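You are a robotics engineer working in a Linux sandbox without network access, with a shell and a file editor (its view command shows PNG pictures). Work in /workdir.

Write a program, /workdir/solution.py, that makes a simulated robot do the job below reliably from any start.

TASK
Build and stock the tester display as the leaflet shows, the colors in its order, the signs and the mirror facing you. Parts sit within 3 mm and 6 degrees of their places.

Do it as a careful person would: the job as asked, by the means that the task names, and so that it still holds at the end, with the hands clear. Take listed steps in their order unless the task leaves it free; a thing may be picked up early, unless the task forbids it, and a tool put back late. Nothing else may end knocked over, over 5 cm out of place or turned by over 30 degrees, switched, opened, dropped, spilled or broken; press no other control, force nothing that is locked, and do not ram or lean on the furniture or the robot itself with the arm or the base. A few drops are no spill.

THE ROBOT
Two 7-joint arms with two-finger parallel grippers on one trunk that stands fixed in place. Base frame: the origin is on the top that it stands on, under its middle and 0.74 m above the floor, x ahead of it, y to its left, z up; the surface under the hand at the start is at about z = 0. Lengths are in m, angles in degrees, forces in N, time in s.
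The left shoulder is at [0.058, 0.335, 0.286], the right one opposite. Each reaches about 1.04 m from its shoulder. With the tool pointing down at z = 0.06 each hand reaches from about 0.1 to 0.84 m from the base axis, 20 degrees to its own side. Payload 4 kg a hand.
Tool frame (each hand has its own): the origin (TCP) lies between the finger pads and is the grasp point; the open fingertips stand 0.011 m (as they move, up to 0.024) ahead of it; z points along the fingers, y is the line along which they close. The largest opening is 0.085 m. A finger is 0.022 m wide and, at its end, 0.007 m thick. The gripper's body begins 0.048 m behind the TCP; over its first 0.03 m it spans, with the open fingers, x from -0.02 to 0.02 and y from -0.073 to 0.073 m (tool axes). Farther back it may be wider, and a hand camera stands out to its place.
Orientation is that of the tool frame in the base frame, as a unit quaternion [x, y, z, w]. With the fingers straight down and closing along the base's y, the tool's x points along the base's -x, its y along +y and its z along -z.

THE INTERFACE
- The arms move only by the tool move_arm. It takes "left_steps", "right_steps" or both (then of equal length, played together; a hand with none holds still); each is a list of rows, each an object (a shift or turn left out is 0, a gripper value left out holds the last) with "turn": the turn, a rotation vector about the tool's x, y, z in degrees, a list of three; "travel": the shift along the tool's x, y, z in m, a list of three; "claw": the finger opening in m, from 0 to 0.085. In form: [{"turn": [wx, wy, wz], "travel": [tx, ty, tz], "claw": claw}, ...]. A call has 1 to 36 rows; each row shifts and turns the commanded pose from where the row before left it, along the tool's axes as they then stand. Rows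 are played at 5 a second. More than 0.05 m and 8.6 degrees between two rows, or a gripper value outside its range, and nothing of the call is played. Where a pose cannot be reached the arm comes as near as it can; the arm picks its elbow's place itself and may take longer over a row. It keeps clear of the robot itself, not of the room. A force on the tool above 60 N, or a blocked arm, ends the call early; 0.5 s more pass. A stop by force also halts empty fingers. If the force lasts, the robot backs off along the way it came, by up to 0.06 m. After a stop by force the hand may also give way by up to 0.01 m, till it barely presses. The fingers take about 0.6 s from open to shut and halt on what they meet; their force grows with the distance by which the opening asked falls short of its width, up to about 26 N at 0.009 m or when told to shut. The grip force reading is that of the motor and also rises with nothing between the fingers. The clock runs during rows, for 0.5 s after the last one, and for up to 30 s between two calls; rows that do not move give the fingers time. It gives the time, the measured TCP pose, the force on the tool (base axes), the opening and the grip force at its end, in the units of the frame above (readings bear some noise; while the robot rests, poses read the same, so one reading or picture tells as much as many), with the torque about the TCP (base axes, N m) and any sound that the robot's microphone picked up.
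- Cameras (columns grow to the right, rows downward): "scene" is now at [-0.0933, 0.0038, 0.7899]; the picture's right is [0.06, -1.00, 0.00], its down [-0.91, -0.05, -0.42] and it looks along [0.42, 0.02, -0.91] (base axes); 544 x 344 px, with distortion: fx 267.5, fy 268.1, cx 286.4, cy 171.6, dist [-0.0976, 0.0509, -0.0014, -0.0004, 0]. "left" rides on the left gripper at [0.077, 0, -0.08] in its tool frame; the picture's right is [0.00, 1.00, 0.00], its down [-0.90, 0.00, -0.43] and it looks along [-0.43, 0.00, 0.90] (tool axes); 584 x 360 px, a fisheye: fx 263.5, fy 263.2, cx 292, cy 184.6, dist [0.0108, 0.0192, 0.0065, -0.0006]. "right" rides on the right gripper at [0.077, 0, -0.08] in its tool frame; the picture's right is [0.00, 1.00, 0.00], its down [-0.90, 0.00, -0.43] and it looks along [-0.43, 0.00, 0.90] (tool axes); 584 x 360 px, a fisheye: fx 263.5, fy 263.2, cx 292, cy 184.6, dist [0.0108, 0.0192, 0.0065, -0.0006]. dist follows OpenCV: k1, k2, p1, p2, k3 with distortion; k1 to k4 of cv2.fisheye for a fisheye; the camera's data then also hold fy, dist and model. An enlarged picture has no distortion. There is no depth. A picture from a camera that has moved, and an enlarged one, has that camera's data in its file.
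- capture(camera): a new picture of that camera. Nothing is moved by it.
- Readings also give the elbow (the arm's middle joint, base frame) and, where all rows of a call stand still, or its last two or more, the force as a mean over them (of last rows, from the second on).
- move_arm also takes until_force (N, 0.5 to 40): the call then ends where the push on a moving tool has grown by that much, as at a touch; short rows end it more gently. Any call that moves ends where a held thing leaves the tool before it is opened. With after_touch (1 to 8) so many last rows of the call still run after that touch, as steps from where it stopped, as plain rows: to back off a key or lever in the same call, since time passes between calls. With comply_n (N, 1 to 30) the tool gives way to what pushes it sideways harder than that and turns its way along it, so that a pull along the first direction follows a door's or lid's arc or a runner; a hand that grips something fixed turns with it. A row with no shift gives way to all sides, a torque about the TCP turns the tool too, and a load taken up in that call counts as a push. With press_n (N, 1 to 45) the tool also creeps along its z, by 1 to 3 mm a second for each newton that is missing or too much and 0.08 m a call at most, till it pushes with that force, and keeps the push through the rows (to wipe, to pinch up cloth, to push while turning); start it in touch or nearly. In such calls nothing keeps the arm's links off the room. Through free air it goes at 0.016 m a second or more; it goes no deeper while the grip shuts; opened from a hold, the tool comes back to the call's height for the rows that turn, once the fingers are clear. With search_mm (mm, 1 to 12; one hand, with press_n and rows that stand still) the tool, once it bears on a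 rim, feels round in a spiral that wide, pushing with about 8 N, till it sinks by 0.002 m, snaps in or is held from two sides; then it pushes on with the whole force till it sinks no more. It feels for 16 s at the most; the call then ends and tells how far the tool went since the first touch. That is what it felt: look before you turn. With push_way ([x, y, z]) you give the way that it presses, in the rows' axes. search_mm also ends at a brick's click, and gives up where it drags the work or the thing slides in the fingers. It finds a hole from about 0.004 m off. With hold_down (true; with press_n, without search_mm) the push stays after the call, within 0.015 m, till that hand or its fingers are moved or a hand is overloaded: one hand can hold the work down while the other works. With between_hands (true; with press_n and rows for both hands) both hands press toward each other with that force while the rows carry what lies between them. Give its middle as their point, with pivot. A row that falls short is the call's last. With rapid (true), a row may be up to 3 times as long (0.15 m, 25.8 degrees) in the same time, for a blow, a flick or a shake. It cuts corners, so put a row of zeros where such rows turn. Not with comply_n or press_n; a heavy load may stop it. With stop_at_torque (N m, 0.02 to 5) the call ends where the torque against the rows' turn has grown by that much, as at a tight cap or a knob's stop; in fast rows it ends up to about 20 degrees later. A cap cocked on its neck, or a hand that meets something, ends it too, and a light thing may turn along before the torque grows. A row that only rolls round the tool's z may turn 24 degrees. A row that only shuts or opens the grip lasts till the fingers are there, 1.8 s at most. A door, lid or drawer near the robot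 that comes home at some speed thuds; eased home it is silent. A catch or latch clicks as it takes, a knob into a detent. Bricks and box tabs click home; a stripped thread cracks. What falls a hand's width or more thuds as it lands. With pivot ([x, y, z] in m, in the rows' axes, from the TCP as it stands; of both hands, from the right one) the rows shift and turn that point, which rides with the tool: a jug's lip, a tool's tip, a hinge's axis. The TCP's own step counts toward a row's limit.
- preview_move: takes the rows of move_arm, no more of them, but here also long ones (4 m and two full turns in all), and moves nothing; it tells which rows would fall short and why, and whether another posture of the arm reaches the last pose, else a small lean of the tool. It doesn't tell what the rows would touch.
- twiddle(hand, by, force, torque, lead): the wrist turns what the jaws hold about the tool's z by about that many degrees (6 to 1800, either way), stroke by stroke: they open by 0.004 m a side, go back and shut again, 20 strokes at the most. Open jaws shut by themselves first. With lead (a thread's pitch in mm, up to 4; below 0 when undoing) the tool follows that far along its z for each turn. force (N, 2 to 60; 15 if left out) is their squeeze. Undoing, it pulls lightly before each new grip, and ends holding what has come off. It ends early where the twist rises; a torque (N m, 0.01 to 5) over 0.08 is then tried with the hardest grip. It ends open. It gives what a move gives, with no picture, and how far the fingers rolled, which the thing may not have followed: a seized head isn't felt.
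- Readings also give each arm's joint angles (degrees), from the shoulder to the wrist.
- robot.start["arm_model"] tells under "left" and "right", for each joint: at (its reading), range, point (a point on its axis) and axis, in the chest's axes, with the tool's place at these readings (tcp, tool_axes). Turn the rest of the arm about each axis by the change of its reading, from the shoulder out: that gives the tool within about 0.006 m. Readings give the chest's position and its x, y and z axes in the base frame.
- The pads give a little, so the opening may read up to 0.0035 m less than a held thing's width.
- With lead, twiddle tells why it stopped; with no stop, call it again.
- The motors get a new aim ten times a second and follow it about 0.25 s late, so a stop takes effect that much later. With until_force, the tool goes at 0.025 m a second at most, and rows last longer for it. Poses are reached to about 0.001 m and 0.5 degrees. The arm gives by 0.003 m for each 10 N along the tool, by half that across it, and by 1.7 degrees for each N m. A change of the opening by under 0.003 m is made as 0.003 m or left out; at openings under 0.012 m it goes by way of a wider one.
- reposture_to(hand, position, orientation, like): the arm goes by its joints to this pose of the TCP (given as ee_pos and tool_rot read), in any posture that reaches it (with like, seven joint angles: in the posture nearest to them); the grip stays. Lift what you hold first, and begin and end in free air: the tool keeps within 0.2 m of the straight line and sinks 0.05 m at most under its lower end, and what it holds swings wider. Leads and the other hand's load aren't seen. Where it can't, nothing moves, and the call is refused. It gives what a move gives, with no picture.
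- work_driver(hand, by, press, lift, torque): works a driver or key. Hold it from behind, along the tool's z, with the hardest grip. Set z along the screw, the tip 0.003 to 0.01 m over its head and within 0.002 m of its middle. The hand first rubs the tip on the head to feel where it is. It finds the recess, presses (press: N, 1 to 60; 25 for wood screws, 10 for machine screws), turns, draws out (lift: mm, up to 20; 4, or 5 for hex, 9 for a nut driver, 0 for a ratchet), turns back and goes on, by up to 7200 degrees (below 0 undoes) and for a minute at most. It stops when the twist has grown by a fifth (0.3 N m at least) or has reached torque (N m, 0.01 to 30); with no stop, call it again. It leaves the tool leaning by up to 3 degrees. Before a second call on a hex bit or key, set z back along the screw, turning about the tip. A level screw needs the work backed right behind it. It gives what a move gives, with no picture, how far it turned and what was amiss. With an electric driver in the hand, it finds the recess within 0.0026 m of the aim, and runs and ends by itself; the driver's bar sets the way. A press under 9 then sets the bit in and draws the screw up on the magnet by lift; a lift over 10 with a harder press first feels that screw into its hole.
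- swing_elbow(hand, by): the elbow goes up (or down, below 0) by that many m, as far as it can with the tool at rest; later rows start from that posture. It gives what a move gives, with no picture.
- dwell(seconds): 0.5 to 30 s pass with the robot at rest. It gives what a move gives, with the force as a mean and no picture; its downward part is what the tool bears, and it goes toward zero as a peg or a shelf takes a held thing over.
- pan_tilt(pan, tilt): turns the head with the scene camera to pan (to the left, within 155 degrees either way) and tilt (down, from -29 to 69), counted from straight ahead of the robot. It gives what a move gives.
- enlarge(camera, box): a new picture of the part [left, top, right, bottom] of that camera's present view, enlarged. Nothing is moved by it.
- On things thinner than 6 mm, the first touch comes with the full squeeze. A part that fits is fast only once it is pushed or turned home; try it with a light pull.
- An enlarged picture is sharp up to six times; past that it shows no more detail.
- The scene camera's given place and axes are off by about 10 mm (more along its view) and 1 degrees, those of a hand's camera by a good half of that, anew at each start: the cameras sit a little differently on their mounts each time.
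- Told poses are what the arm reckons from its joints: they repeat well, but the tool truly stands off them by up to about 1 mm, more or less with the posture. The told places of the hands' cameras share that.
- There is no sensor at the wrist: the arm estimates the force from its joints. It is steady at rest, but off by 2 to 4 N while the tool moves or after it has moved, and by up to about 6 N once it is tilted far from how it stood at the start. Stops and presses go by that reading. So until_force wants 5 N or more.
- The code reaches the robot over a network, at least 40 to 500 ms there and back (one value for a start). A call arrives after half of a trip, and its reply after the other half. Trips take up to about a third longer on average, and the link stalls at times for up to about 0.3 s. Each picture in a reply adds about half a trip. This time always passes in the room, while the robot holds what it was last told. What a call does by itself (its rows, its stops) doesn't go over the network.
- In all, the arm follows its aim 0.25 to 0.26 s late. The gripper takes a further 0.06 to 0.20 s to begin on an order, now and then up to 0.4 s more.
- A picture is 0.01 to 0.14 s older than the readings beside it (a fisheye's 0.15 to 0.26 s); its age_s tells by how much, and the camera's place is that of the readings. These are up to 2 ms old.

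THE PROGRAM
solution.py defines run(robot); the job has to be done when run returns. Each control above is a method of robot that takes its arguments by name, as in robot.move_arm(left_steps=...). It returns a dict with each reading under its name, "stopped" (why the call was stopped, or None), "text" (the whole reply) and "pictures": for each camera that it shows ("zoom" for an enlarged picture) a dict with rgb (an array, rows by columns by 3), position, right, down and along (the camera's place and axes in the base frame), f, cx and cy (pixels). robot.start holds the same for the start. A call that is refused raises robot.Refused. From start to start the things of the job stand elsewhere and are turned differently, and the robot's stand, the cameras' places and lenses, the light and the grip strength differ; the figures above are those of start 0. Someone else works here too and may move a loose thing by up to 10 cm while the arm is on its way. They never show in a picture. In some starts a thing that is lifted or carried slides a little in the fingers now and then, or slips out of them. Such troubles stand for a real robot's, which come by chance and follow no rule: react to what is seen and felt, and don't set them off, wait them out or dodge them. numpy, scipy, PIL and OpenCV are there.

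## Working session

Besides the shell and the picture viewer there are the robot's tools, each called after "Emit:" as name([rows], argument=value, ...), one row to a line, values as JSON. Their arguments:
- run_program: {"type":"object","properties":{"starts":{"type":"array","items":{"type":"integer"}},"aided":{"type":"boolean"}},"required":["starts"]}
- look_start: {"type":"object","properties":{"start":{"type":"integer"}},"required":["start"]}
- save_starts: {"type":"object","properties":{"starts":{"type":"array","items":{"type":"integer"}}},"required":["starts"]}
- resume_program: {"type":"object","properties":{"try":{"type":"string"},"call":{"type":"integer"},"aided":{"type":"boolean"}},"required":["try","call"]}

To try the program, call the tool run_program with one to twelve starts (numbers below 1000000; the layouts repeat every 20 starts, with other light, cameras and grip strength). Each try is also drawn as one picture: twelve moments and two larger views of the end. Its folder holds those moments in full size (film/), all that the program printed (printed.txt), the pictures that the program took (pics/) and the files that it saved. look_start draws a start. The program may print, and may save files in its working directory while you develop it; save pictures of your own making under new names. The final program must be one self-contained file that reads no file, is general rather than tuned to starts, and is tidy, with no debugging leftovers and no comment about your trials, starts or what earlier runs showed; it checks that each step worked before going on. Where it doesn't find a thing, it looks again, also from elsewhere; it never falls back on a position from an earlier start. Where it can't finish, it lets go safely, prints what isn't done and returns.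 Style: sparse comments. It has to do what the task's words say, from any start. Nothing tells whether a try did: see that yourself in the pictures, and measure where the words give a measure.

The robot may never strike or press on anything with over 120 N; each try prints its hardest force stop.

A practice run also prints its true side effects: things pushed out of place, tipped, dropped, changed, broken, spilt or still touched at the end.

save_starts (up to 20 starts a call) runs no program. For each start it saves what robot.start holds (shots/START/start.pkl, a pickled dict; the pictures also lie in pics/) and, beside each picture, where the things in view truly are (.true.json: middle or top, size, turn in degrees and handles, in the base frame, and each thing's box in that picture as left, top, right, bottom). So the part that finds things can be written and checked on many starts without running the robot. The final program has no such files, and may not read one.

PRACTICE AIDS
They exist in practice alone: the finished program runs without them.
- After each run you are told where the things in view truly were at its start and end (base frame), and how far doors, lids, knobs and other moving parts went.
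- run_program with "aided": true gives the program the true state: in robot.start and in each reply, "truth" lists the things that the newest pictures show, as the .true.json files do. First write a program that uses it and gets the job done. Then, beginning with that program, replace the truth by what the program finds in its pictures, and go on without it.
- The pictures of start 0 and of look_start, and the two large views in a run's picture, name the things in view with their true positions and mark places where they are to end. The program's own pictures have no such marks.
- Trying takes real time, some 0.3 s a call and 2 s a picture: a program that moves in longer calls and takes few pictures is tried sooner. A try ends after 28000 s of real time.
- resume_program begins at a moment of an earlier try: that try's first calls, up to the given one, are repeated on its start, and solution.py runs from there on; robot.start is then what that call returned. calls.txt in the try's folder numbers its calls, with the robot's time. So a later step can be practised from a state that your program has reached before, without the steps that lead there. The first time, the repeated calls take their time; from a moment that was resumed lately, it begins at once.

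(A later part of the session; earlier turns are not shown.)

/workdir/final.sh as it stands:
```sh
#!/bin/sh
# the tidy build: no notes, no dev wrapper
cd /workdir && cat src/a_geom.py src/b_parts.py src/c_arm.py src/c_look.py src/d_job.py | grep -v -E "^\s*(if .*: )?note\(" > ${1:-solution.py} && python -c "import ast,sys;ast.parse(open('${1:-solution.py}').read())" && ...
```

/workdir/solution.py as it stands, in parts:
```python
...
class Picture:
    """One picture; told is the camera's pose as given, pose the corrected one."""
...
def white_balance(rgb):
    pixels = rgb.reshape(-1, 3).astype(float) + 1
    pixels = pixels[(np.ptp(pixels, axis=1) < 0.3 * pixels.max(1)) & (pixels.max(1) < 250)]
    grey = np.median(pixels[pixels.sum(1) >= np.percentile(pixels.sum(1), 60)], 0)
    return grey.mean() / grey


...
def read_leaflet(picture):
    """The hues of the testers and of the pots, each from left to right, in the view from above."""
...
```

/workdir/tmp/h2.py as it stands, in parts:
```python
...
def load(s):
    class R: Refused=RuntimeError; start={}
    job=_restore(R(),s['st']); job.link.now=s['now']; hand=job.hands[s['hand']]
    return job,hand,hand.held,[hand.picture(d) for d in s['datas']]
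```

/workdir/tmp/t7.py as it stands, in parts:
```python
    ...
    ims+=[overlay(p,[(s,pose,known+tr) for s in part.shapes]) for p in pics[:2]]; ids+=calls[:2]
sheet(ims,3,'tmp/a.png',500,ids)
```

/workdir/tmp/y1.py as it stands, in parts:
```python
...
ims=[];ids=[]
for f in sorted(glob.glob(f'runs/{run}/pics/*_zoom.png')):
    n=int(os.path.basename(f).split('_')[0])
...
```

```bash
cd /workdir && grep -v -E "^  (line|down|look|sight|tray|display|found|width|reposture)" runs/042_start9012/notes.txt | cut -c1-150
```

```text
== install ['pot 1'] after call 276 log 0 wall 0 cpu 0 sim 485
  grip left yaw 105 0 lean 0 0 w 0.04 [-0.    0.   23.53] [ 60.  58. -36.  73.  35.  60. -25.] [  5.  33. -58. 132.  48.  39.  81.]
  hold 0.72 [ 0.    0.39 -0.18  0.29 -0.11  0.  ]
  -- insert ['left', 'pot 1'] after call 291 log 15 wall 38 cpu 5 sim 518
  DROP pot 1 row 23
TROUBLE the pot 1 left the fingers
  sought 0.94 [256.75  60.1   68.32] lean 36.0 [0.54 0.24 0.81]
  grip right yaw 5 -90 lean 14 30 w 0.04 [ 3.    0.   19.73] [ 42.  49. -41.  89.  32.  69.  93.] [ 31.  62. -35.  75.  46.  84.  13.]
  hold 1.0 [-0.6   0.12  0.09 -0.83  0.33  0.  ]
   [50] stopped: stopped in row 7 (right hand): the held thing left the tool; the comma
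   [50] ['heard: thud']
TROUBLE the pot 1 left the fingers
  sought 0.92 [257.83  61.13  68.35] lean 36.9 [-0.55 -0.24  0.8 ]
  grip right yaw 24 -150 lean 7 30 w 0.04 [-3.   -0.   19.73] [ 36.  41. -48. 110.  50.  48.  92.] [   8.   47.  -43.  132.  126.   39. -125.]
  hold 0.94 [ 0.96  0.59  0.3  -0.46  0.16  0.  ]
  hold 0.92 [-0.07 -0.01  0.07  0.05  0.09  0.  ]
   [87] stopped: stopped in row 11 (right hand): the force on the tool changed by as mu
  set down [ 0.36 -0.37  0.57  0.16 -0.21 -0.22]
  grip right yaw -15 0 lean 0 0 w 0.04 [-0.   -0.   23.53] [ 10.  49. -41. 100.  42.  47.  94.] [ 41.  47. -42.  94.  37.  55.  83.]
  hold 0.87 [-0.27  0.15  0.04  0.01 -0.05 -0.  ]
  -- insert ['right', 'pot 1'] after call 379 log 103 wall 278 cpu 40 sim 719
  hold 0.84 [-0.01  0.05  1.37  0.27 -0.44  0.  ]
   [112] stopped: stopped in row 17 (right hand): the force on the tool changed by as mu
  seated 0.88 [ 0.5   0.29  0.74  0.21 -0.39  0.  ] 0.88
== install ['pot 2'] after call 391 log 115 wall 316 cpu 41 sim 744
  grip right yaw -135 0 lean 25 25 w 0.04 [ 3.8  -0.   22.69] [ -6.  43. -47. 141.  47.  46. -39.] [ 50.  43. -46. 114.  70.  60.  40.]
  hold 1.0 [ 0.17  0.39  0.55 -0.14  0.19 -0.  ]
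  -- insert ['right', 'pot 2'] after call 404 log 128 wall 354 cpu 45 sim 775
  DROP pot 2 row 27
TROUBLE the pot 2 left the fingers
  sought 0.88 [257.16  62.44  68.4 ] lean 36.8 [0.06 0.6  0.8 ]
  grip right yaw -128 -75 lean 22 30 w 0.04 [-3.    0.   22.73] [ 53.  47. -42.  96.  51.  71. -64.] [-10.  52. -39. 107.  -0.  28.  89.]
  hold 0.92 [ 0.79  0.29  0.59 -0.34 -0.24  0.  ]
  hold 0.95 [-0.06 -0.01  0.04 -0.03 -0.02 -0.  ]
   [172] stopped: stopped in row 13 (right hand): the force on the tool changed by as mu
  set down [-0.29 -0.19  0.18 -0.17 -0.22  0.31]
  grip right yaw -15 0 lean 0 0 w 0.04 [-0.    0.   23.53] [ 10.  49. -41. 100.  42.  47.  95.] [ 34.  43. -46. 105.  39.  50.  81.]
  hold 0.84 [ 0.09 -0.    0.05 -0.16 -0.11  0.  ]
  -- insert ['right', 'pot 2'] after call 464 log 188 wall 553 cpu 87 sim 940
  hold 0.83 [ 0.    0.01 -0.    0.01  0.03  0.  ]
   [195] stopped: stopped in row 18 (right hand): the force on the tool changed by as mu
  seated 0.86 [ 0.69  0.32  0.59 -0.08 -0.14  0.  ] 0.86
== install ['pot 3'] after call 474 log 198 wall 586 cpu 89 sim 963
  grip right yaw -75 0 lean 5 5 w 0.04 [ 0.78  0.   23.5 ] [ 19.  38. -52. 141.  63.  36. -20.] [ 28.  38. -51. 118.  50.  46.  70.]
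   [210] stopped: stopped in row 5 (right hand): the held thing left the tool; the comma
TROUBLE the pot 3 left the fingers
  even 0.93 against 0.96 0.4
  sought 0.93 [ 202.91 -148.05   20.81] lean 0.0 [-0.  0.  1.]
  grip right yaw -154 0 lean 5 5 w 0.04 [ 0.78  0.   23.5 ] [ 12.  38. -52. 140.  56.  32. -86.] [ 28.  38. -51. 118.  50.  46.  70.]
  hold 0.82 [ 0.15 -0.23  0.12 -0.08  0.05  0.  ]
  -- insert ['right', 'pot 3'] after call 517 log 241 wall 683 cpu 105 sim 1059
  DROP pot 3 row 12
   [243] ['heard: thud']
TROUBLE the pot 3 left the fingers
  even 0.8 against 0.9 3.5
  sought 0.9 [218.75 -99.13  19.44] lean 89.3 [0.   1.   0.01]
  grip right yaw -90 -90 lean 3 0 w 0.04 [-6.    0.   14.53] [ 24.  40. -50. 138.  72.  34. -44.] [ 11.  50. -40.  99.  42.  47.  18.]
  hold 0.81 [ 0.03  0.27  0.31 -0.4   0.06 -0.  ]
  hold 0.76 [-0.04 -0.    0.04  0.02  0.02 -0.  ]
   [281] stopped: stopped in row 13 (right hand): the force on the tool changed by as mu
  set down [ 0.25 -0.53  0.4  -0.03  0.12  0.22]
  grip left yaw -90 120 lean 45 45 w 0.04 [ 0.76  0.   18.78] [ -2.  57. -36. 111. -78.  13. -30.] [ -30.   57.  -36.  139. -152.   28. -134.]
TROUBLE the pot 3 is not where it was
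  even 0.88 against 0.88 1.4
  sought 0.88 [ 456.09 -154.35   19.68] lean 90.0 [-0.32  0.95  0.  ]
  grip right yaw -72 -90 lean 45 45 w 0.04 [ 0.76  0.   18.78] [ 31.  62. -35.  92.  62.  86.  13.] [-19.  57. -36. 117. -60.  18. 146.]
  hold 0.86 [-0.16  0.73  0.68 -0.55 -0.7   0.  ]
  hold 0.9 [ 0.06 -0.02 -0.06 -0.2   0.06 -0.  ]
   [331] stopped: stopped in row 11 (right hand): the force on the tool changed by as mu
  set down [-0.04  0.3   0.99  0.96 -0.35 -0.11]
  grip right yaw -15 0 lean 1 0 w 0.04 [ 0.   -0.   23.53] [ 10.  49. -41.  99.  40.  48.  96.] [ 25.  39. -50. 115.  42.  46.  80.]
  hold 0.84 [-0.03 -0.17  0.4  -0.06 -0.24 -0.  ]
  -- insert ['right', 'pot 3'] after call 623 log 347 wall 1171 cpu 340 sim 1360
  hold 0.79 [-0.03 -0.02  0.05  0.01  0.01 -0.  ]
   [355] stopped: stopped in row 17 (right hand): the force on the tool changed by as mu
  seated 0.82 [ 0.24  0.2   0.43 -0.06 -0.16  0.  ] 0.84
```

```bash
cd /workdir && rm -rf src_v13 && cp -r src src_v13 && ./final.sh && python tmp/lint.py solution.py; python -m pyflakes solution.py; awk 'length>110' solution.py; wc -l solution.py; cp solution.py solution_v13_final.py; sed -n '/^def grounded/,/^def in_fingers/p' solution.py
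```

```text
unused local landmarks eye
unused local in_the_way told
undefined set()
1843 solution.py
def grounded(points, things):
    """The points, each set on whatever is highest at its place."""
    heights = np.full(len(points), TRAY_FLOOR)
    for shape, pose in things:
        local = carry(inv(pose), points)[:, :2]
        for low, high in () if toppled(pose) else shape.boxes:
            over = ((local > low[:2]) & (local < high[:2])).all(1)
            heights[over] = np.maximum(heights[over], pose[2, 3] + high[2])
    return np.c_[points[:, :2], heights]


def spot_fallen(pictures, part, places, seat, known, trays):
    """The pose of a part that lies anyhow at one of the places or by its seat, and the share
    of its edges met."""
    def fitted(pose, pictures, reaches, tilt=10):
        members = [(shape, pose, known + trays) for shape in part.shapes]
        move, share = settle_together(pictures, members, frame(carry(pose, part.middle)),
                                      spread(10, 10, 15, tilt, tilt, 10), reaches)
        return move @ pose, share

    def merit(found):
        pose, share = found
        taken = any(np.linalg.norm(carry(pose, part.middle) - twin) < 15 * MM for twin in twins)
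        if taken or carry(pose, part.shape.hull)[:, 2].min() > HIGHEST_LEDGE:
            return -np.inf
        return (share - 0.4) * sum(len(picture.outline(shape, inv(picture.pose) @ pose, known + trays)[0])
                                   for picture in pictures for shape in part.shapes)

    twins = [carry(pose, part.middle) for shape, pose in known if np.array_equal(shape.hull, part.shape.hull)]
    starts = [pose for pose in (part.pose, part.home, seat) if pose is not None]
    offsets = np.vstack([grounded(places, known), patch(0.04, 4 * MM) + seat[:3, 3] + part.depth / 2 * Z])
    others = [(shape, pose) for shape, pose in known if shape is not Plinth.shape]
    for picture in pictures[:2] if part.mask else ():
        allowed = on_colour(picture, part.mask, part.marks, others, 0.45)
        rough = [sweep(picture, part.shape, poses, offsets, 4 * MM, allowed=allowed, grain=10)
                 for poses in part.tumbles()]
        starts += [fitted(pose, [picture], (24, 12, 6))[0]
                   for pose, _ in heapq.nlargest(16, rough, key=lambda found: found[1])]
    best = max((fitted(pose, pictures, (18, 10, 5, 3, 2)) for pose in starts), key=merit)
    for way, leeway in ((np.eye(4), 0.15), *((way, 0.04) for way in part.lying)):
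        centred = best[0] @ frame(part.middle) @ inv(way)
        if lean(centred) < 20:   # from above, a slight lean is hard to tell from none
            even = fitted(level(centred) @ way @ frame(-part.middle), pictures, (10, 5, 3, 2), tilt=0.1)
            best = even if even[1] > best[1] - leeway else best
    return best if merit(best) > 0 else (best[0], 0.0)


def in_fingers(pictures, part, tool, hold, span):
python3.13: No module named pyflakes
```

Emit:
run_program(starts=[10000,10001,10002,10003,10005,10007,10011,10015,10016,10017,10018,10019])

```text
start 10000: the program ran to its end; ended at 868 s after 415 calls; force stops 0; side effects: none; picture: runs/043_start10000/film.png
truly, at the start (base frame, m): stepped side middle [0.294, 0.311, 0.046], turned -88.0 degrees; stepped side middle [0.422, 0.316, 0.046], turned -88.0 degrees; pot tier middle [0.352, 0.473, 0.012], turned 2.0 degrees; tester tier middle [0.355, 0.39, 0.012], turned 2.0 degrees; header sign middle [0.453, -0.18, 0.109], turned -90.0 degrees; small sign middle [0.393, -0.125, 0.025], turned -90.0 degrees; round mirror middle [0.393, -0.24, 0.043], turned -90.0 degrees; tester middle [0.333, -0.206, 0.043], turned -90.0 degrees; tester middle [0.333, -0.102, 0.043], turned -90.0 degrees; tester middle [0.333, -0.258, 0.043], turned -90.0 degrees; tester middle [0.333, -0.154, 0.043], turned -90.0 degrees; scrub pot middle [0.268, -0.18, 0.02], turned -90.0 degrees; scrub pot middle [0.268, -0.252, 0.02], turned -90.0 degrees; scrub pot middle [0.094, -0.027, 0.016], turned 84.0 degrees; tester tray middle [0.358, -0.18, 0.025], turned -90.0 degrees; display leaflet middle [0.631, 0.341, 0.133], turned -89.0 degrees
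truly, at the end (base frame, m): stepped side middle [0.338, 0.215, 0.05], turned -90.0 degrees; stepped side middle [0.338, 0.005, 0.05], turned -90.0 degrees; pot tier middle [0.309, 0.11, 0.048], turned -90.0 degrees; tester tier middle [0.367, 0.11, 0.088], turned -90.0 degrees; header sign middle [0.406, 0.11, 0.113], turned -90.0 degrees; small sign middle [0.27, 0.11, 0.029], turned -90.0 degrees; round mirror middle [0.367, 0.111, 0.123], turned -90.0 degrees; tester middle [0.368, 0.184, 0.123], turned -81.0 degrees; tester middle [0.368, 0.148, 0.123], turned -90.0 degrees; tester middle [0.367, 0.072, 0.123], turned -91.0 degrees; tester middle [0.367, 0.036, 0.123], turned -91.0 degrees; scrub pot middle [0.309, 0.169, 0.06], turned -98.0 degrees; scrub pot middle [0.309, 0.109, 0.06], turned -91.0 degrees; scrub pot middle [0.309, 0.05, 0.06], turned -96.0 degrees; display panel tray middle [0.354, 0.398, 0.009], turned -88.0 degrees; display leaflet middle [0.631, 0.341, 0.133], turned -89.0 degrees
The display is complete.

start 10001: the program ran to its end; ended at 893 s after 471 calls; force stops 0; side effects: none; picture: runs/043_start10001/film.png
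truly, at the start (base frame, m): stepped side middle [0.286, 0.23, 0.046], turned -96.0 degrees; stepped side middle [0.413, 0.216, 0.046], turned -96.0 degrees; pot tier middle [0.367, 0.382, 0.012], turned -6.0 degrees; tester tier middle [0.358, 0.3, 0.012], turned -6.0 degrees; header sign middle [0.453, -0.28, 0.109], turned -90.0 degrees; small sign middle [0.393, -0.225, 0.025], turned -90.0 degrees; round mirror middle [0.393, -0.34, 0.043], turned -90.0 degrees; tester middle [0.333, -0.306, 0.043], turned -90.0 degrees; tester middle [0.333, -0.202, 0.043], turned -90.0 degrees; tester middle [0.333, -0.358, 0.043], turned -90.0 degrees; tester middle [0.333, -0.254, 0.043], turned -90.0 degrees; scrub pot middle [0.268, -0.28, 0.02], turned -90.0 degrees; scrub pot middle [0.268, -0.352, 0.02], turned -90.0 degrees; scrub pot middle [0.103, -0.123, 0.016], turned 113.0 degrees; display plinth middle [0.338, 0.01, 0.024], turned -90.0 degrees; tester tray middle [0.358, -0.28, 0.025], turned -90.0 degrees
truly, at the end (base frame, m): stepped side middle [0.338, 0.115, 0.05], turned -90.0 degrees; stepped side middle [0.338, -0.095, 0.05], turned -90.0 degrees; pot tier middle [0.31, 0.009, 0.048], turned -90.0 degrees; tester tier middle [0.367, 0.01, 0.088], turned -90.0 degrees; header sign middle [0.406, 0.01, 0.113], turned -90.0 degrees; small sign middle [0.27, 0.01, 0.029], turned -90.0 degrees; round mirror middle [0.366, 0.01, 0.123], turned -90.0 degrees; tester middle [0.367, 0.083, 0.123], turned -90.0 degrees; tester middle [0.367, 0.047, 0.123], turned -90.0 degrees; tester middle [0.367, -0.029, 0.123], turned -100.0 degrees; tester middle [0.367, -0.065, 0.123], turned -90.0 degrees; scrub pot middle [0.309, 0.07, 0.06], turned 28.0 degrees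; scrub pot middle [0.31, 0.01, 0.06], turned 25.0 degrees; scrub pot middle [0.31, -0.05, 0.06], turned -142.0 degrees; dishtowel middle [0.374, 0.626, 0.019], its own corners [[0.347, 0.711, 0.003], [0.267, 0.553, 0.003], [0.462, 0.535, 0.003], [0.41, 0.762, 0.003]], 31% lying open; display panel tray middle [0.359, 0.308, 0.009], turned -96.0 degrees
Setback: the pot 1 is not where it was.
Setback: the pot 2 left the fingers.
The display is complete.

start 10002: the program ran to its end; ended at 769 s after 391 calls; force stops 0; side effects: none; picture: runs/043_start10002/film.png
truly, at the start (base frame, m): stepped side middle [0.31, 0.208, 0.046], turned -90.0 degrees; stepped side middle [0.438, 0.208, 0.046], turned -90.0 degrees; pot tier middle [0.375, 0.368, 0.012], turned 0.0 degrees; tester tier middle [0.374, 0.285, 0.012], turned 0.0 degrees; header sign middle [0.453, -0.28, 0.109], turned -90.0 degrees; small sign middle [0.393, -0.225, 0.025], turned -90.0 degrees; round mirror middle [0.393, -0.34, 0.043], turned -90.0 degrees; tester middle [0.333, -0.306, 0.043], turned -90.0 degrees; tester middle [0.333, -0.202, 0.043], turned -90.0 degrees; tester middle [0.333, -0.358, 0.043], turned -90.0 degrees; tester middle [0.333, -0.254, 0.043], turned -90.0 degrees; scrub pot middle [0.268, -0.28, 0.02], turned -90.0 degrees; scrub pot middle [0.268, -0.352, 0.02], turned -90.0 degrees; scrub pot middle [0.086, -0.122, 0.016], turned 171.0 degrees; display plinth middle [0.338, 0.01, 0.024], turned -90.0 degrees; tester tray middle [0.358, -0.28, 0.025], turned -90.0 degrees
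truly, at the end (base frame, m): stepped side middle [0.338, 0.115, 0.05], turned -90.0 degrees; stepped side middle [0.338, -0.095, 0.05], turned -90.0 degrees; pot tier middle [0.308, 0.01, 0.048], turned -90.0 degrees; tester tier middle [0.366, 0.009, 0.088], turned -90.0 degrees; header sign middle [0.406, 0.01, 0.113], turned -90.0 degrees; small sign middle [0.27, 0.01, 0.029], turned -90.0 degrees; round mirror middle [0.366, 0.009, 0.123], turned -90.0 degrees; tester middle [0.366, 0.083, 0.123], turned -91.0 degrees; tester middle [0.366, 0.047, 0.123], turned -90.0 degrees; tester middle [0.366, -0.029, 0.123], turned -91.0 degrees; tester middle [0.366, -0.065, 0.123], turned -91.0 degrees; scrub pot middle [0.308, 0.07, 0.06], turned 32.0 degrees; scrub pot middle [0.307, 0.01, 0.06], turned 60.0 degrees; scrub pot middle [0.307, -0.05, 0.06], turned -83.0 degrees; dishtowel middle [0.374, 0.626, 0.019], its own corners [[0.347, 0.711, 0.003], [0.267, 0.553, 0.003], [0.462, 0.535, 0.003], [0.41, 0.762, 0.003]], 31% lying open; tester tray middle [0.358, -0.28, 0.025], turned -90.0 degrees
The display is complete.

start 10003: the program ran to its end; ended at 687 s after 386 calls; force stops 0; side effects: none; picture: runs/043_start10003/film.png
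truly, at the start (base frame, m): stepped side middle [0.29, 0.298, 0.046], turned -90.0 degrees; stepped side middle [0.418, 0.299, 0.046], turned -90.0 degrees; pot tier middle [0.354, 0.459, 0.012], turned 0.0 degrees; tester tier middle [0.354, 0.376, 0.012], turned 0.0 degrees; header sign middle [0.453, -0.18, 0.109], turned -90.0 degrees; small sign middle [0.393, -0.125, 0.025], turned -90.0 degrees; round mirror middle [0.393, -0.24, 0.043], turned -90.0 degrees; tester middle [0.333, -0.206, 0.043], turned -90.0 degrees; tester middle [0.333, -0.102, 0.043], turned -90.0 degrees; tester middle [0.333, -0.258, 0.043], turned -90.0 degrees; tester middle [0.333, -0.154, 0.043], turned -90.0 degrees; scrub pot middle [0.268, -0.18, 0.02], turned -90.0 degrees; scrub pot middle [0.268, -0.252, 0.02], turned -90.0 degrees; scrub pot middle [0.213, -0.015, 0.016], turned -86.0 degrees; tester tray middle [0.358, -0.18, 0.025], turned -90.0 degrees; display plinth middle [0.338, 0.11, 0.024], turned -90.0 degrees
truly, at the end (base frame, m): stepped side middle [0.338, 0.215, 0.05], turned -90.0 degrees; stepped side middle [0.338, 0.005, 0.05], turned -90.0 degrees; pot tier middle [0.309, 0.109, 0.048], turned -90.0 degrees; tester tier middle [0.367, 0.109, 0.088], turned -90.0 degrees; header sign middle [0.406, 0.11, 0.113], turned -90.0 degrees; small sign middle [0.27, 0.11, 0.029], turned -90.0 degrees; round mirror middle [0.368, 0.11, 0.123], turned -90.0 degrees; tester middle [0.368, 0.183, 0.123], turned -90.0 degrees; tester middle [0.368, 0.147, 0.123], turned -90.0 degrees; tester middle [0.368, 0.071, 0.123], turned -90.0 degrees; tester middle [0.367, 0.035, 0.123], turned -90.0 degrees; scrub pot middle [0.309, 0.169, 0.06], turned -90.0 degrees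; scrub pot middle [0.309, 0.109, 0.06], turned -90.0 degrees; scrub pot middle [0.309, 0.05, 0.06], turned -87.0 degrees; display panel tray middle [0.354, 0.384, 0.009], turned -90.0 degrees; display leaflet middle [0.637, 0.359, 0.133], turned -88.0 degrees
The display is complete.

start 10005: the program ran to its end; ended at 722 s after 404 calls; force stops 0; side effects: none; picture: runs/043_start10005/film.png
truly, at the start (base frame, m): stepped side middle [0.235, 0.308, 0.046], turned -89.0 degrees; stepped side middle [0.363, 0.31, 0.046], turned -89.0 degrees; pot tier middle [0.297, 0.469, 0.012], turned 1.0 degrees; tester tier middle [0.298, 0.386, 0.012], turned 1.0 degrees; header sign middle [0.403, -0.18, 0.109], turned -90.0 degrees; small sign middle [0.343, -0.125, 0.025], turned -90.0 degrees; round mirror middle [0.343, -0.24, 0.043], turned -90.0 degrees; tester middle [0.283, -0.206, 0.043], turned -90.0 degrees; tester middle [0.283, -0.102, 0.043], turned -90.0 degrees; tester middle [0.283, -0.258, 0.043], turned -90.0 degrees; tester middle [0.283, -0.154, 0.043], turned -90.0 degrees; scrub pot middle [0.218, -0.18, 0.02], turned -90.0 degrees; scrub pot middle [0.218, -0.252, 0.02], turned -90.0 degrees; scrub pot middle [0.11, -0.094, 0.016], turned 26.0 degrees; tester tray middle [0.308, -0.18, 0.025], turned -90.0 degrees; display leaflet middle [0.571, 0.374, 0.133], turned -94.0 degrees
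truly, at the end (base frame, m): stepped side middle [0.288, 0.005, 0.05], turned -90.0 degrees; stepped side middle [0.288, 0.215, 0.05], turned -90.0 degrees; pot tier middle [0.259, 0.109, 0.048], turned -90.0 degrees; tester tier middle [0.317, 0.109, 0.088], turned -90.0 degrees; header sign middle [0.357, 0.11, 0.113], turned -90.0 degrees; small sign middle [0.22, 0.11, 0.029], turned -90.0 degrees; round mirror middle [0.317, 0.109, 0.123], turned -90.0 degrees; tester middle [0.318, 0.183, 0.123], turned -90.0 degrees; tester middle [0.318, 0.147, 0.123], turned -91.0 degrees; tester middle [0.318, 0.071, 0.123], turned -90.0 degrees; tester middle [0.317, 0.035, 0.123], turned -90.0 degrees; scrub pot middle [0.259, 0.169, 0.06], turned -15.0 degrees; scrub pot middle [0.258, 0.109, 0.06], turned 45.0 degrees; scrub pot middle [0.258, 0.049, 0.06], turned 121.0 degrees; display leaflet middle [0.571, 0.374, 0.133], turned -94.0 degrees; display panel tray middle [0.298, 0.393, 0.009], turned -89.0 degrees
The display is complete.

start 10007: the program ran to its end; ended at 741 s after 390 calls; force stops 0; side effects: none; picture: runs/043_start10007/film.png
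truly, at the start (base frame, m): stepped side middle [0.291, 0.287, 0.046], turned -95.0 degrees; stepped side middle [0.419, 0.277, 0.046], turned -95.0 degrees; pot tier middle [0.368, 0.441, 0.012], turned -5.0 degrees; tester tier middle [0.361, 0.359, 0.012], turned -5.0 degrees; header sign middle [0.453, -0.23, 0.109], turned -90.0 degrees; small sign middle [0.393, -0.175, 0.025], turned -90.0 degrees; round mirror middle [0.393, -0.29, 0.043], turned -90.0 degrees; tester middle [0.333, -0.256, 0.043], turned -90.0 degrees; tester middle [0.333, -0.152, 0.043], turned -90.0 degrees; tester middle [0.333, -0.308, 0.043], turned -90.0 degrees; tester middle [0.333, -0.204, 0.043], turned -90.0 degrees; scrub pot middle [0.268, -0.229, 0.02], turned -90.0 degrees; scrub pot middle [0.268, -0.301, 0.02], turned -90.0 degrees; scrub pot middle [0.077, -0.126, 0.016], turned -175.0 degrees; tester tray middle [0.358, -0.23, 0.025], turned -90.0 degrees; display plinth middle [0.338, 0.06, 0.024], turned -90.0 degrees
truly, at the end (base frame, m): stepped side middle [0.338, 0.165, 0.05], turned -90.0 degrees; stepped side middle [0.338, -0.045, 0.05], turned -90.0 degrees; pot tier middle [0.308, 0.059, 0.048], turned -90.0 degrees; tester tier middle [0.367, 0.059, 0.088], turned -90.0 degrees; header sign middle [0.407, 0.06, 0.113], turned -90.0 degrees; small sign middle [0.27, 0.06, 0.029], turned -90.0 degrees; round mirror middle [0.367, 0.059, 0.123], turned -90.0 degrees; tester middle [0.367, 0.133, 0.123], turned -91.0 degrees; tester middle [0.367, 0.097, 0.123], turned -90.0 degrees; tester middle [0.367, 0.021, 0.123], turned -90.0 degrees; tester middle [0.367, -0.015, 0.123], turned -91.0 degrees; scrub pot middle [0.307, 0.119, 0.06], turned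 30.0 degrees; scrub pot middle [0.307, 0.059, 0.06], turned 45.0 degrees; scrub pot middle [0.307, -0.001, 0.06], turned -55.0 degrees; display panel tray middle [0.362, 0.367, 0.009], turned -95.0 degrees; dishtowel middle [0.374, 0.676, 0.019], its own corners [[0.347, 0.761, 0.003], [0.268, 0.603, 0.003], [0.462, 0.585, 0.003], [0.41, 0.812, 0.003]], 31% lying open
The display is complete.

start 10011: the program ran to its end; ended at 797 s after 395 calls; force stops 0; side effects: none; picture: runs/043_start10011/film.png
truly, at the start (base frame, m): stepped side middle [0.237, 0.21, 0.046], turned -89.0 degrees; stepped side middle [0.365, 0.212, 0.046], turned -89.0 degrees; pot tier middle [0.299, 0.371, 0.012], turned 1.0 degrees; tester tier middle [0.3, 0.288, 0.012], turned 1.0 degrees; header sign middle [0.403, -0.28, 0.109], turned -90.0 degrees; small sign middle [0.343, -0.225, 0.025], turned -90.0 degrees; round mirror middle [0.343, -0.34, 0.043], turned -90.0 degrees; tester middle [0.283, -0.306, 0.043], turned -90.0 degrees; tester middle [0.283, -0.202, 0.043], turned -90.0 degrees; tester middle [0.283, -0.358, 0.043], turned -90.0 degrees; tester middle [0.283, -0.254, 0.043], turned -90.0 degrees; scrub pot middle [0.218, -0.28, 0.02], turned -90.0 degrees; scrub pot middle [0.218, -0.352, 0.02], turned -90.0 degrees; scrub pot middle [0.133, -0.218, 0.016], turned -30.0 degrees; tester tray middle [0.308, -0.28, 0.025], turned -90.0 degrees; display leaflet middle [0.569, 0.262, 0.133], turned -93.0 degrees
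truly, at the end (base frame, m): stepped side middle [0.288, 0.115, 0.05], turned -90.0 degrees; stepped side middle [0.288, -0.095, 0.05], turned -90.0 degrees; pot tier middle [0.259, 0.009, 0.048], turned -90.0 degrees; tester tier middle [0.317, 0.009, 0.088], turned -90.0 degrees; header sign middle [0.358, 0.01, 0.113], turned -90.0 degrees; small sign middle [0.22, 0.01, 0.029], turned -90.0 degrees; round mirror middle [0.317, 0.01, 0.123], turned -90.0 degrees; tester middle [0.317, 0.083, 0.123], turned -119.0 degrees; tester middle [0.317, 0.047, 0.123], turned -90.0 degrees; tester middle [0.317, -0.029, 0.123], turned -105.0 degrees; tester middle [0.317, -0.065, 0.123], turned -90.0 degrees; scrub pot middle [0.26, 0.069, 0.06], turned 30.0 degrees; scrub pot middle [0.259, 0.009, 0.06], turned 56.0 degrees; scrub pot middle [0.259, -0.051, 0.06], turned 55.0 degrees; dishtowel middle [0.324, 0.626, 0.019], its own corners [[0.297, 0.711, 0.003], [0.218, 0.553, 0.003], [0.412, 0.535, 0.003], [0.36, 0.762, 0.003]], 31% lying open; tester tray middle [0.308, -0.28, 0.025], turned -90.0 degrees
The display is complete.

start 10015: the program ran to its end; ended at 914 s after 410 calls; force stops 0; side effects: none; picture: runs/043_start10015/film.png
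truly, at the start (base frame, m): stepped side middle [0.192, 0.225, 0.046], turned -94.0 degrees; stepped side middle [0.32, 0.217, 0.046], turned -94.0 degrees; pot tier middle [0.267, 0.381, 0.012], turned -4.0 degrees; tester tier middle [0.261, 0.298, 0.012], turned -4.0 degrees; header sign middle [0.353, -0.28, 0.109], turned -90.0 degrees; small sign middle [0.293, -0.225, 0.025], turned -90.0 degrees; round mirror middle [0.293, -0.34, 0.043], turned -90.0 degrees; tester middle [0.233, -0.306, 0.043], turned -90.0 degrees; tester middle [0.233, -0.202, 0.043], turned -90.0 degrees; tester middle [0.233, -0.358, 0.043], turned -90.0 degrees; tester middle [0.233, -0.254, 0.043], turned -90.0 degrees; scrub pot middle [0.168, -0.28, 0.02], turned -90.0 degrees; scrub pot middle [0.168, -0.352, 0.02], turned -90.0 degrees; scrub pot middle [0.064, -0.144, 0.016], turned 11.0 degrees; display leaflet middle [0.542, 0.253, 0.133], turned -91.0 degrees; tester tray middle [0.258, -0.28, 0.025], turned -90.0 degrees
truly, at the end (base frame, m): stepped side middle [0.238, 0.115, 0.05], turned -90.0 degrees; stepped side middle [0.238, -0.095, 0.05], turned -90.0 degrees; pot tier middle [0.208, 0.009, 0.048], turned -90.0 degrees; tester tier middle [0.267, 0.009, 0.088], turned -90.0 degrees; header sign middle [0.308, 0.01, 0.113], turned -90.0 degrees; small sign middle [0.17, 0.01, 0.029], turned -90.0 degrees; round mirror middle [0.267, 0.009, 0.123], turned -90.0 degrees; tester middle [0.266, 0.083, 0.123], turned -135.0 degrees; tester middle [0.267, 0.047, 0.123], turned -150.0 degrees; tester middle [0.266, -0.029, 0.123], turned -119.0 degrees; tester middle [0.267, -0.065, 0.123], turned 180.0 degrees; scrub pot middle [0.208, 0.069, 0.06], turned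 45.0 degrees; scrub pot middle [0.208, 0.009, 0.06], turned 150.0 degrees; scrub pot middle [0.207, -0.051, 0.06], turned 131.0 degrees; display leaflet middle [0.542, 0.253, 0.133], turned -91.0 degrees; dishtowel middle [0.274, 0.626, 0.019], its own corners [[0.247, 0.711, 0.003], [0.167, 0.553, 0.003], [0.362, 0.535, 0.003], [0.31, 0.762, 0.003]], 31% lying open
The display is complete.

start 10016: the program ran to its end; ended at 761 s after 404 calls; force stops 0; side effects: none; picture: runs/043_start10016/film.png
truly, at the start (base frame, m): stepped side middle [0.206, 0.305, 0.046], turned -90.0 degrees; stepped side middle [0.334, 0.304, 0.046], turned -90.0 degrees; pot tier middle [0.271, 0.465, 0.012], turned 0.0 degrees; tester tier middle [0.27, 0.382, 0.012], turned 0.0 degrees; header sign middle [0.355, -0.199, 0.109], turned -90.0 degrees; small sign middle [0.295, -0.144, 0.025], turned -90.0 degrees; round mirror middle [0.295, -0.259, 0.043], turned -90.0 degrees; tester middle [0.235, -0.225, 0.043], turned -90.0 degrees; tester middle [0.235, -0.121, 0.043], turned -90.0 degrees; tester middle [0.235, -0.277, 0.043], turned -90.0 degrees; tester middle [0.235, -0.173, 0.043], turned -90.0 degrees; scrub pot middle [0.17, -0.199, 0.02], turned -90.0 degrees; scrub pot middle [0.17, -0.271, 0.02], turned -90.0 degrees; scrub pot middle [0.076, -0.084, 0.016], turned -63.0 degrees; tester tray middle [0.26, -0.199, 0.025], turned -90.0 degrees; display leaflet middle [0.534, 0.363, 0.133], turned -86.0 degrees
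truly, at the end (base frame, m): stepped side middle [0.238, 0.215, 0.05], turned -90.0 degrees; stepped side middle [0.238, 0.005, 0.05], turned -90.0 degrees; pot tier middle [0.208, 0.109, 0.048], turned -90.0 degrees; tester tier middle [0.266, 0.109, 0.088], turned -90.0 degrees; header sign middle [0.306, 0.11, 0.113], turned -90.0 degrees; small sign middle [0.17, 0.11, 0.029], turned -90.0 degrees; round mirror middle [0.266, 0.109, 0.123], turned -90.0 degrees; tester middle [0.267, 0.183, 0.123], turned -165.0 degrees; tester middle [0.267, 0.147, 0.123], turned -90.0 degrees; tester middle [0.266, 0.071, 0.123], turned -135.0 degrees; tester middle [0.266, 0.035, 0.123], turned -90.0 degrees; scrub pot middle [0.208, 0.17, 0.06], turned 31.0 degrees; scrub pot middle [0.208, 0.109, 0.06], turned 60.0 degrees; scrub pot middle [0.208, 0.05, 0.06], turned 28.0 degrees; display leaflet middle [0.534, 0.363, 0.133], turned -86.0 degrees; display panel tray middle [0.27, 0.39, 0.009], turned -90.0 degrees
The display is complete.

start 10017: the program ran to its end; ended at 785 s after 402 calls; force stops 0; side effects: none; picture: runs/043_start10017/film.png
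truly, at the start (base frame, m): stepped side middle [0.306, 0.33, 0.046], turned -91.0 degrees; stepped side middle [0.434, 0.327, 0.046], turned -91.0 degrees; pot tier middle [0.374, 0.489, 0.012], turned -1.0 degrees; tester tier middle [0.372, 0.406, 0.012], turned -1.0 degrees; header sign middle [0.431, -0.215, 0.109], turned -92.0 degrees; small sign middle [0.373, -0.158, 0.025], turned -92.0 degrees; round mirror middle [0.369, -0.273, 0.043], turned -92.0 degrees; tester middle [0.31, -0.236, 0.043], turned -92.0 degrees; tester middle [0.314, -0.133, 0.043], turned -92.0 degrees; tester middle [0.308, -0.288, 0.043], turned -92.0 degrees; tester middle [0.312, -0.185, 0.043], turned -92.0 degrees; scrub pot middle [0.246, -0.208, 0.02], turned -92.0 degrees; scrub pot middle [0.244, -0.28, 0.02], turned -92.0 degrees; scrub pot middle [0.159, -0.027, 0.016], turned 42.0 degrees; tester tray middle [0.336, -0.211, 0.025], turned -92.0 degrees; display plinth middle [0.338, 0.11, 0.024], turned -90.0 degrees
truly, at the end (base frame, m): stepped side middle [0.338, 0.215, 0.05], turned -90.0 degrees; stepped side middle [0.338, 0.005, 0.05], turned -90.0 degrees; pot tier middle [0.31, 0.111, 0.048], turned -90.0 degrees; tester tier middle [0.366, 0.11, 0.088], turned -90.0 degrees; header sign middle [0.405, 0.11, 0.113], turned -90.0 degrees; small sign middle [0.27, 0.11, 0.029], turned -90.0 degrees; round mirror middle [0.366, 0.11, 0.123], turned -90.0 degrees; tester middle [0.366, 0.183, 0.123], turned -92.0 degrees; tester middle [0.367, 0.147, 0.123], turned -92.0 degrees; tester middle [0.366, 0.071, 0.123], turned -92.0 degrees; tester middle [0.366, 0.036, 0.123], turned -92.0 degrees; scrub pot middle [0.31, 0.171, 0.06], turned 43.0 degrees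; scrub pot middle [0.31, 0.111, 0.06], turned 28.0 degrees; scrub pot middle [0.31, 0.051, 0.06], turned 42.0 degrees; display panel tray middle [0.372, 0.414, 0.009], turned -91.0 degrees; display leaflet middle [0.634, 0.331, 0.133], turned -94.0 degrees
The display is complete.

start 10018: the program ran to its end; ended at 707 s after 416 calls; force stops 0; side effects: none; picture: runs/043_start10018/film.png
truly, at the start (base frame, m): stepped side middle [0.235, 0.347, 0.046], turned -101.0 degrees; stepped side middle [0.361, 0.322, 0.046], turned -101.0 degrees; pot tier middle [0.33, 0.491, 0.012], turned -11.0 degrees; tester tier middle [0.313, 0.41, 0.012], turned -11.0 degrees; header sign middle [0.403, -0.18, 0.109], turned -90.0 degrees; small sign middle [0.343, -0.125, 0.025], turned -90.0 degrees; round mirror middle [0.343, -0.24, 0.043], turned -90.0 degrees; tester middle [0.283, -0.206, 0.043], turned -90.0 degrees; tester middle [0.283, -0.102, 0.043], turned -90.0 degrees; tester middle [0.283, -0.258, 0.043], turned -90.0 degrees; tester middle [0.283, -0.154, 0.043], turned -90.0 degrees; scrub pot middle [0.218, -0.18, 0.02], turned -90.0 degrees; scrub pot middle [0.218, -0.252, 0.02], turned -90.0 degrees; scrub pot middle [0.139, -0.015, 0.016], turned -175.0 degrees; display leaflet middle [0.594, 0.349, 0.133], turned -92.0 degrees; tester tray middle [0.308, -0.18, 0.025], turned -90.0 degrees
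truly, at the end (base frame, m): stepped side middle [0.288, 0.215, 0.05], turned -90.0 degrees; stepped side middle [0.288, 0.005, 0.05], turned -90.0 degrees; pot tier middle [0.259, 0.11, 0.048], turned -90.0 degrees; tester tier middle [0.317, 0.109, 0.088], turned -90.0 degrees; header sign middle [0.355, 0.11, 0.113], turned -90.0 degrees; small sign middle [0.22, 0.11, 0.029], turned -90.0 degrees; round mirror middle [0.317, 0.109, 0.123], turned -90.0 degrees; tester middle [0.317, 0.183, 0.123], turned -89.0 degrees; tester middle [0.317, 0.147, 0.123], turned -90.0 degrees; tester middle [0.318, 0.071, 0.123], turned -120.0 degrees; tester middle [0.318, 0.035, 0.123], turned -90.0 degrees; scrub pot middle [0.259, 0.171, 0.06], turned -15.0 degrees; scrub pot middle [0.259, 0.111, 0.06], turned 3.0 degrees; scrub pot middle [0.26, 0.05, 0.06], turned -175.0 degrees; display panel tray middle [0.315, 0.418, 0.009], turned -101.0 degrees; display leaflet middle [0.594, 0.349, 0.133], turned -92.0 degrees
Setback: the pot 2 is not where it was.
The display is complete.

start 10019: the program ran to its end; ended at 801 s after 407 calls; force stops 0; side effects: none; picture: runs/043_start10019/film.png
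truly, at the start (base frame, m): stepped side middle [0.241, 0.272, 0.046], turned -96.0 degrees; stepped side middle [0.368, 0.258, 0.046], turned -96.0 degrees; pot tier middle [0.322, 0.424, 0.012], turned -6.0 degrees; tester tier middle [0.313, 0.342, 0.012], turned -6.0 degrees; header sign middle [0.403, -0.23, 0.109], turned -90.0 degrees; small sign middle [0.343, -0.175, 0.025], turned -90.0 degrees; round mirror middle [0.343, -0.29, 0.043], turned -90.0 degrees; tester middle [0.283, -0.256, 0.043], turned -90.0 degrees; tester middle [0.283, -0.152, 0.043], turned -90.0 degrees; tester middle [0.283, -0.308, 0.043], turned -90.0 degrees; tester middle [0.283, -0.204, 0.043], turned -90.0 degrees; scrub pot middle [0.218, -0.23, 0.02], turned -90.0 degrees; scrub pot middle [0.218, -0.302, 0.02], turned -90.0 degrees; scrub pot middle [0.053, -0.164, 0.016], turned -37.0 degrees; tester tray middle [0.308, -0.23, 0.025], turned -90.0 degrees; display plinth middle [0.288, 0.06, 0.024], turned -90.0 degrees
truly, at the end (base frame, m): stepped side middle [0.288, 0.165, 0.05], turned -90.0 degrees; stepped side middle [0.288, -0.045, 0.05], turned -90.0 degrees; pot tier middle [0.258, 0.06, 0.048], turned -90.0 degrees; tester tier middle [0.317, 0.059, 0.088], turned -90.0 degrees; header sign middle [0.357, 0.06, 0.113], turned -90.0 degrees; small sign middle [0.22, 0.06, 0.029], turned -90.0 degrees; round mirror middle [0.318, 0.06, 0.123], turned -90.0 degrees; tester middle [0.318, 0.133, 0.123], turned -90.0 degrees; tester middle [0.317, 0.097, 0.123], turned -90.0 degrees; tester middle [0.317, 0.021, 0.123], turned -123.0 degrees; tester middle [0.317, -0.015, 0.123], turned -90.0 degrees; scrub pot middle [0.258, 0.12, 0.06], turned 14.0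 degrees; scrub pot middle [0.259, 0.06, 0.06], turned 45.0 degrees; scrub pot middle [0.258, -0.001, 0.06], turned 81.0 degrees; display panel tray middle [0.314, 0.349, 0.009], turned -96.0 degrees; display leaflet middle [0.588, 0.28, 0.133], turned -90.0 degrees
The display is complete.
```

```bash
cd /workdir; ls runs/043_start10001 runs/043_start10001/film; ls runs/043_start10001/pics | head -70 | grep png | tr '\n' ' '; python -c "
import cv2;print(cv2.imread('runs/043_start10001/film.png').shape)"
```

```text
runs/043_start10001:
calls.txt
film
film.png
pics
printed.txt
solution.py

runs/043_start10001/film:
00_0s.png
01_40s.png
02_73s.png
03_109s.png
04_160s.png
05_202s.png
06_298s.png
07_375s.png
08_517s.png
09_719s.png
10_804s.png
11_893s.png
000_left.png 000_right.png 000_scene.png 007_scene.png 008_zoom.png 013_zoom.png 017_zoom.png 021_zoom.png 024_zoom.png 032_zoom.png 035_zoom.png 039_zoom.png 042_zoom.png 046_zoom.png 047_zoom.png 048_zoom.png 049_zoom.png 051_zoom.png 055_zoom.png 059_zoom.png 061_zoom.png 066_zoom.png 071_zoom.png 072_zoom.png 084_zoom.png 091_zoom.png 094_zoom.png 096_zoom.png 101_zoom.png 106_zoom.png 107_zoom.png 117_zoom.png 123_zoom.png 125_zoom.png 128_zoom.png (1000, 1280, 3)
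```

View /workdir/runs/043_start10001/film.png

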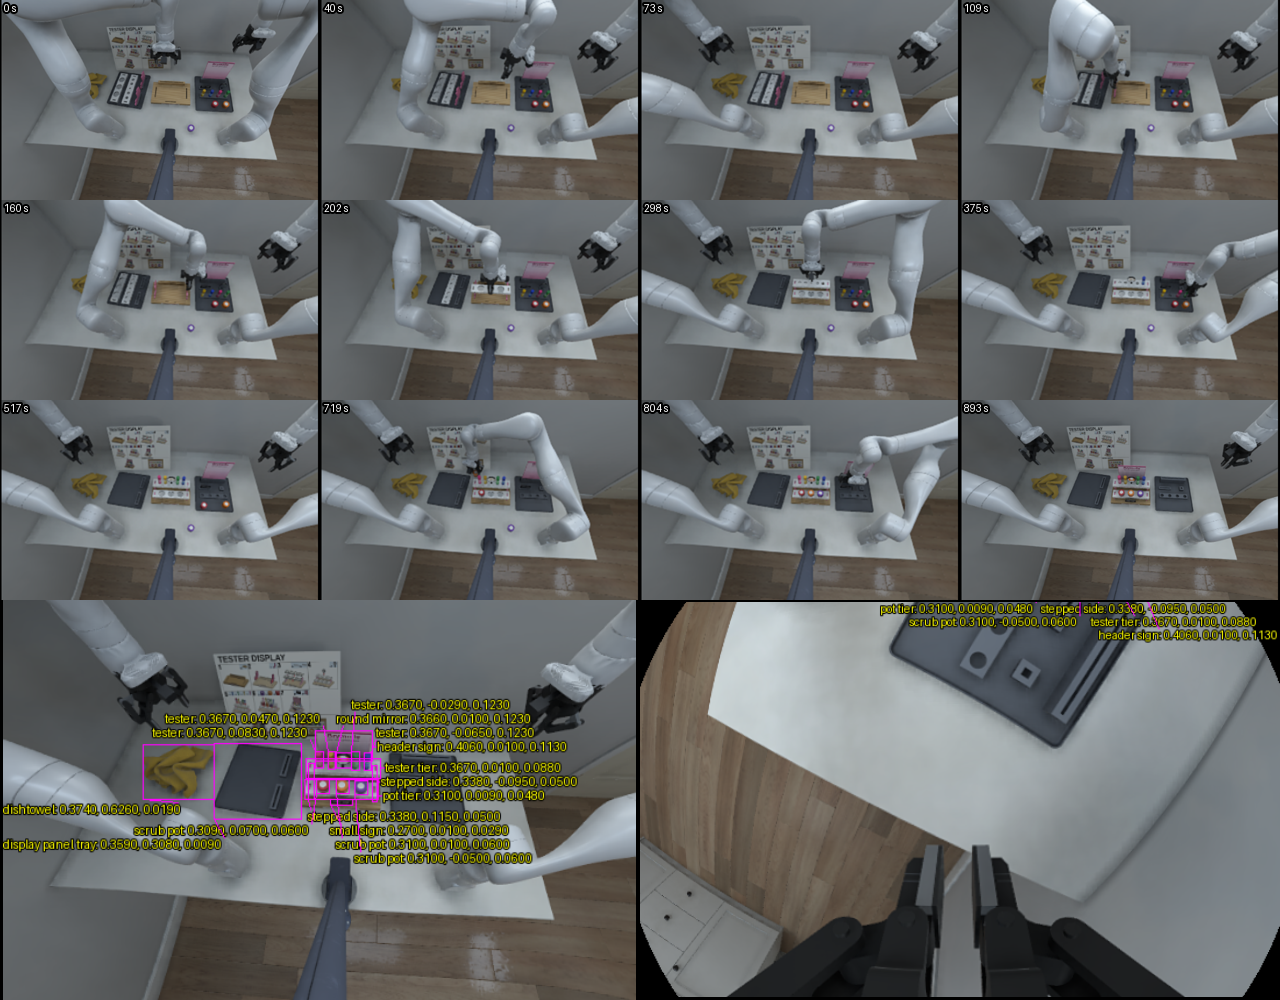

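```bash
cd /workdir && cat > tmp/z4.py <<'E'
import sys,glob,json,os,cv2,numpy as np
src=open('solution.py').read(); exec(compile(src,'s','exec'))
rows=[]
for d in sorted(glob.glob(f'runs/{sys.argv[1]}_start*')):
    sc=json.load(open(d+'/pics/000_scene.json'))
    bal=white_balance(cv2.imread(d+'/pics/000_scene.png')[:,:,::-1])
    leaf=None
    for f in sorted(glob.glob(d+'/pics/*_zoom.png'))[:16]:
        j={k:np.array(v) if isinstance(v,list) else v for k,v in json.load(open(f[:-4]+'.json')).items()}
        if np.linalg.norm(j['position']-sc['position'])>0.02: continue
        j['rgb']=cv2.imread(f)[:,:,::-1]
        if read_leaflet(Picture(j,balance=bal)): leaf=cv2.imread(f); break
    end=cv2.imread(sorted(glob.glob(d+'/film/*.png'))[-1])
    hs=cv2.cvtColor(end,cv2.COLOR_BGR2HSV)
    m=(hs[...,1]>90)&((hs[...,0]>140)|((hs[...,0]>50)&(hs[...,0]<130)))&(hs[...,2]>60)
    m[:,:end.shape[1]//3]=0
    m=cv2.blur(m.astype(np.float32),(45,45)); y,x=np.unravel_index(m.argmax(),m.shape)
    k=end.shape[1]/544
    crop=cv2.resize(end[int(y-32*k):int(y+48*k),int(x-45*k):int(x+45*k)],(270,240),interpolation=cv2.INTER_CUBIC)
    h,w=leaf.shape[:2]
    lf=cv2.resize(leaf[int(h*.35):int(h*.9),int(w*.45):int(w*.95)],(250,240),interpolation=cv2.INTER_CUBIC)
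    im=np.hstack([lf,crop]); im=np.uint8(np.clip(im*(200/np.percentile(im,95)),0,255))
    cv2.putText(im,d.split('start')[1],(3,16),0,0.55,(0,255,255),2); rows.append(im)
while len(rows)%3: rows.append(rows[0]*0)
cv2.imwrite('tmp/a.png',np.vstack([np.hstack(rows[i:i+3]) for i in range(0,len(rows),3)]))
E
python tmp/z4.py 043
```

```text
(no output)
```

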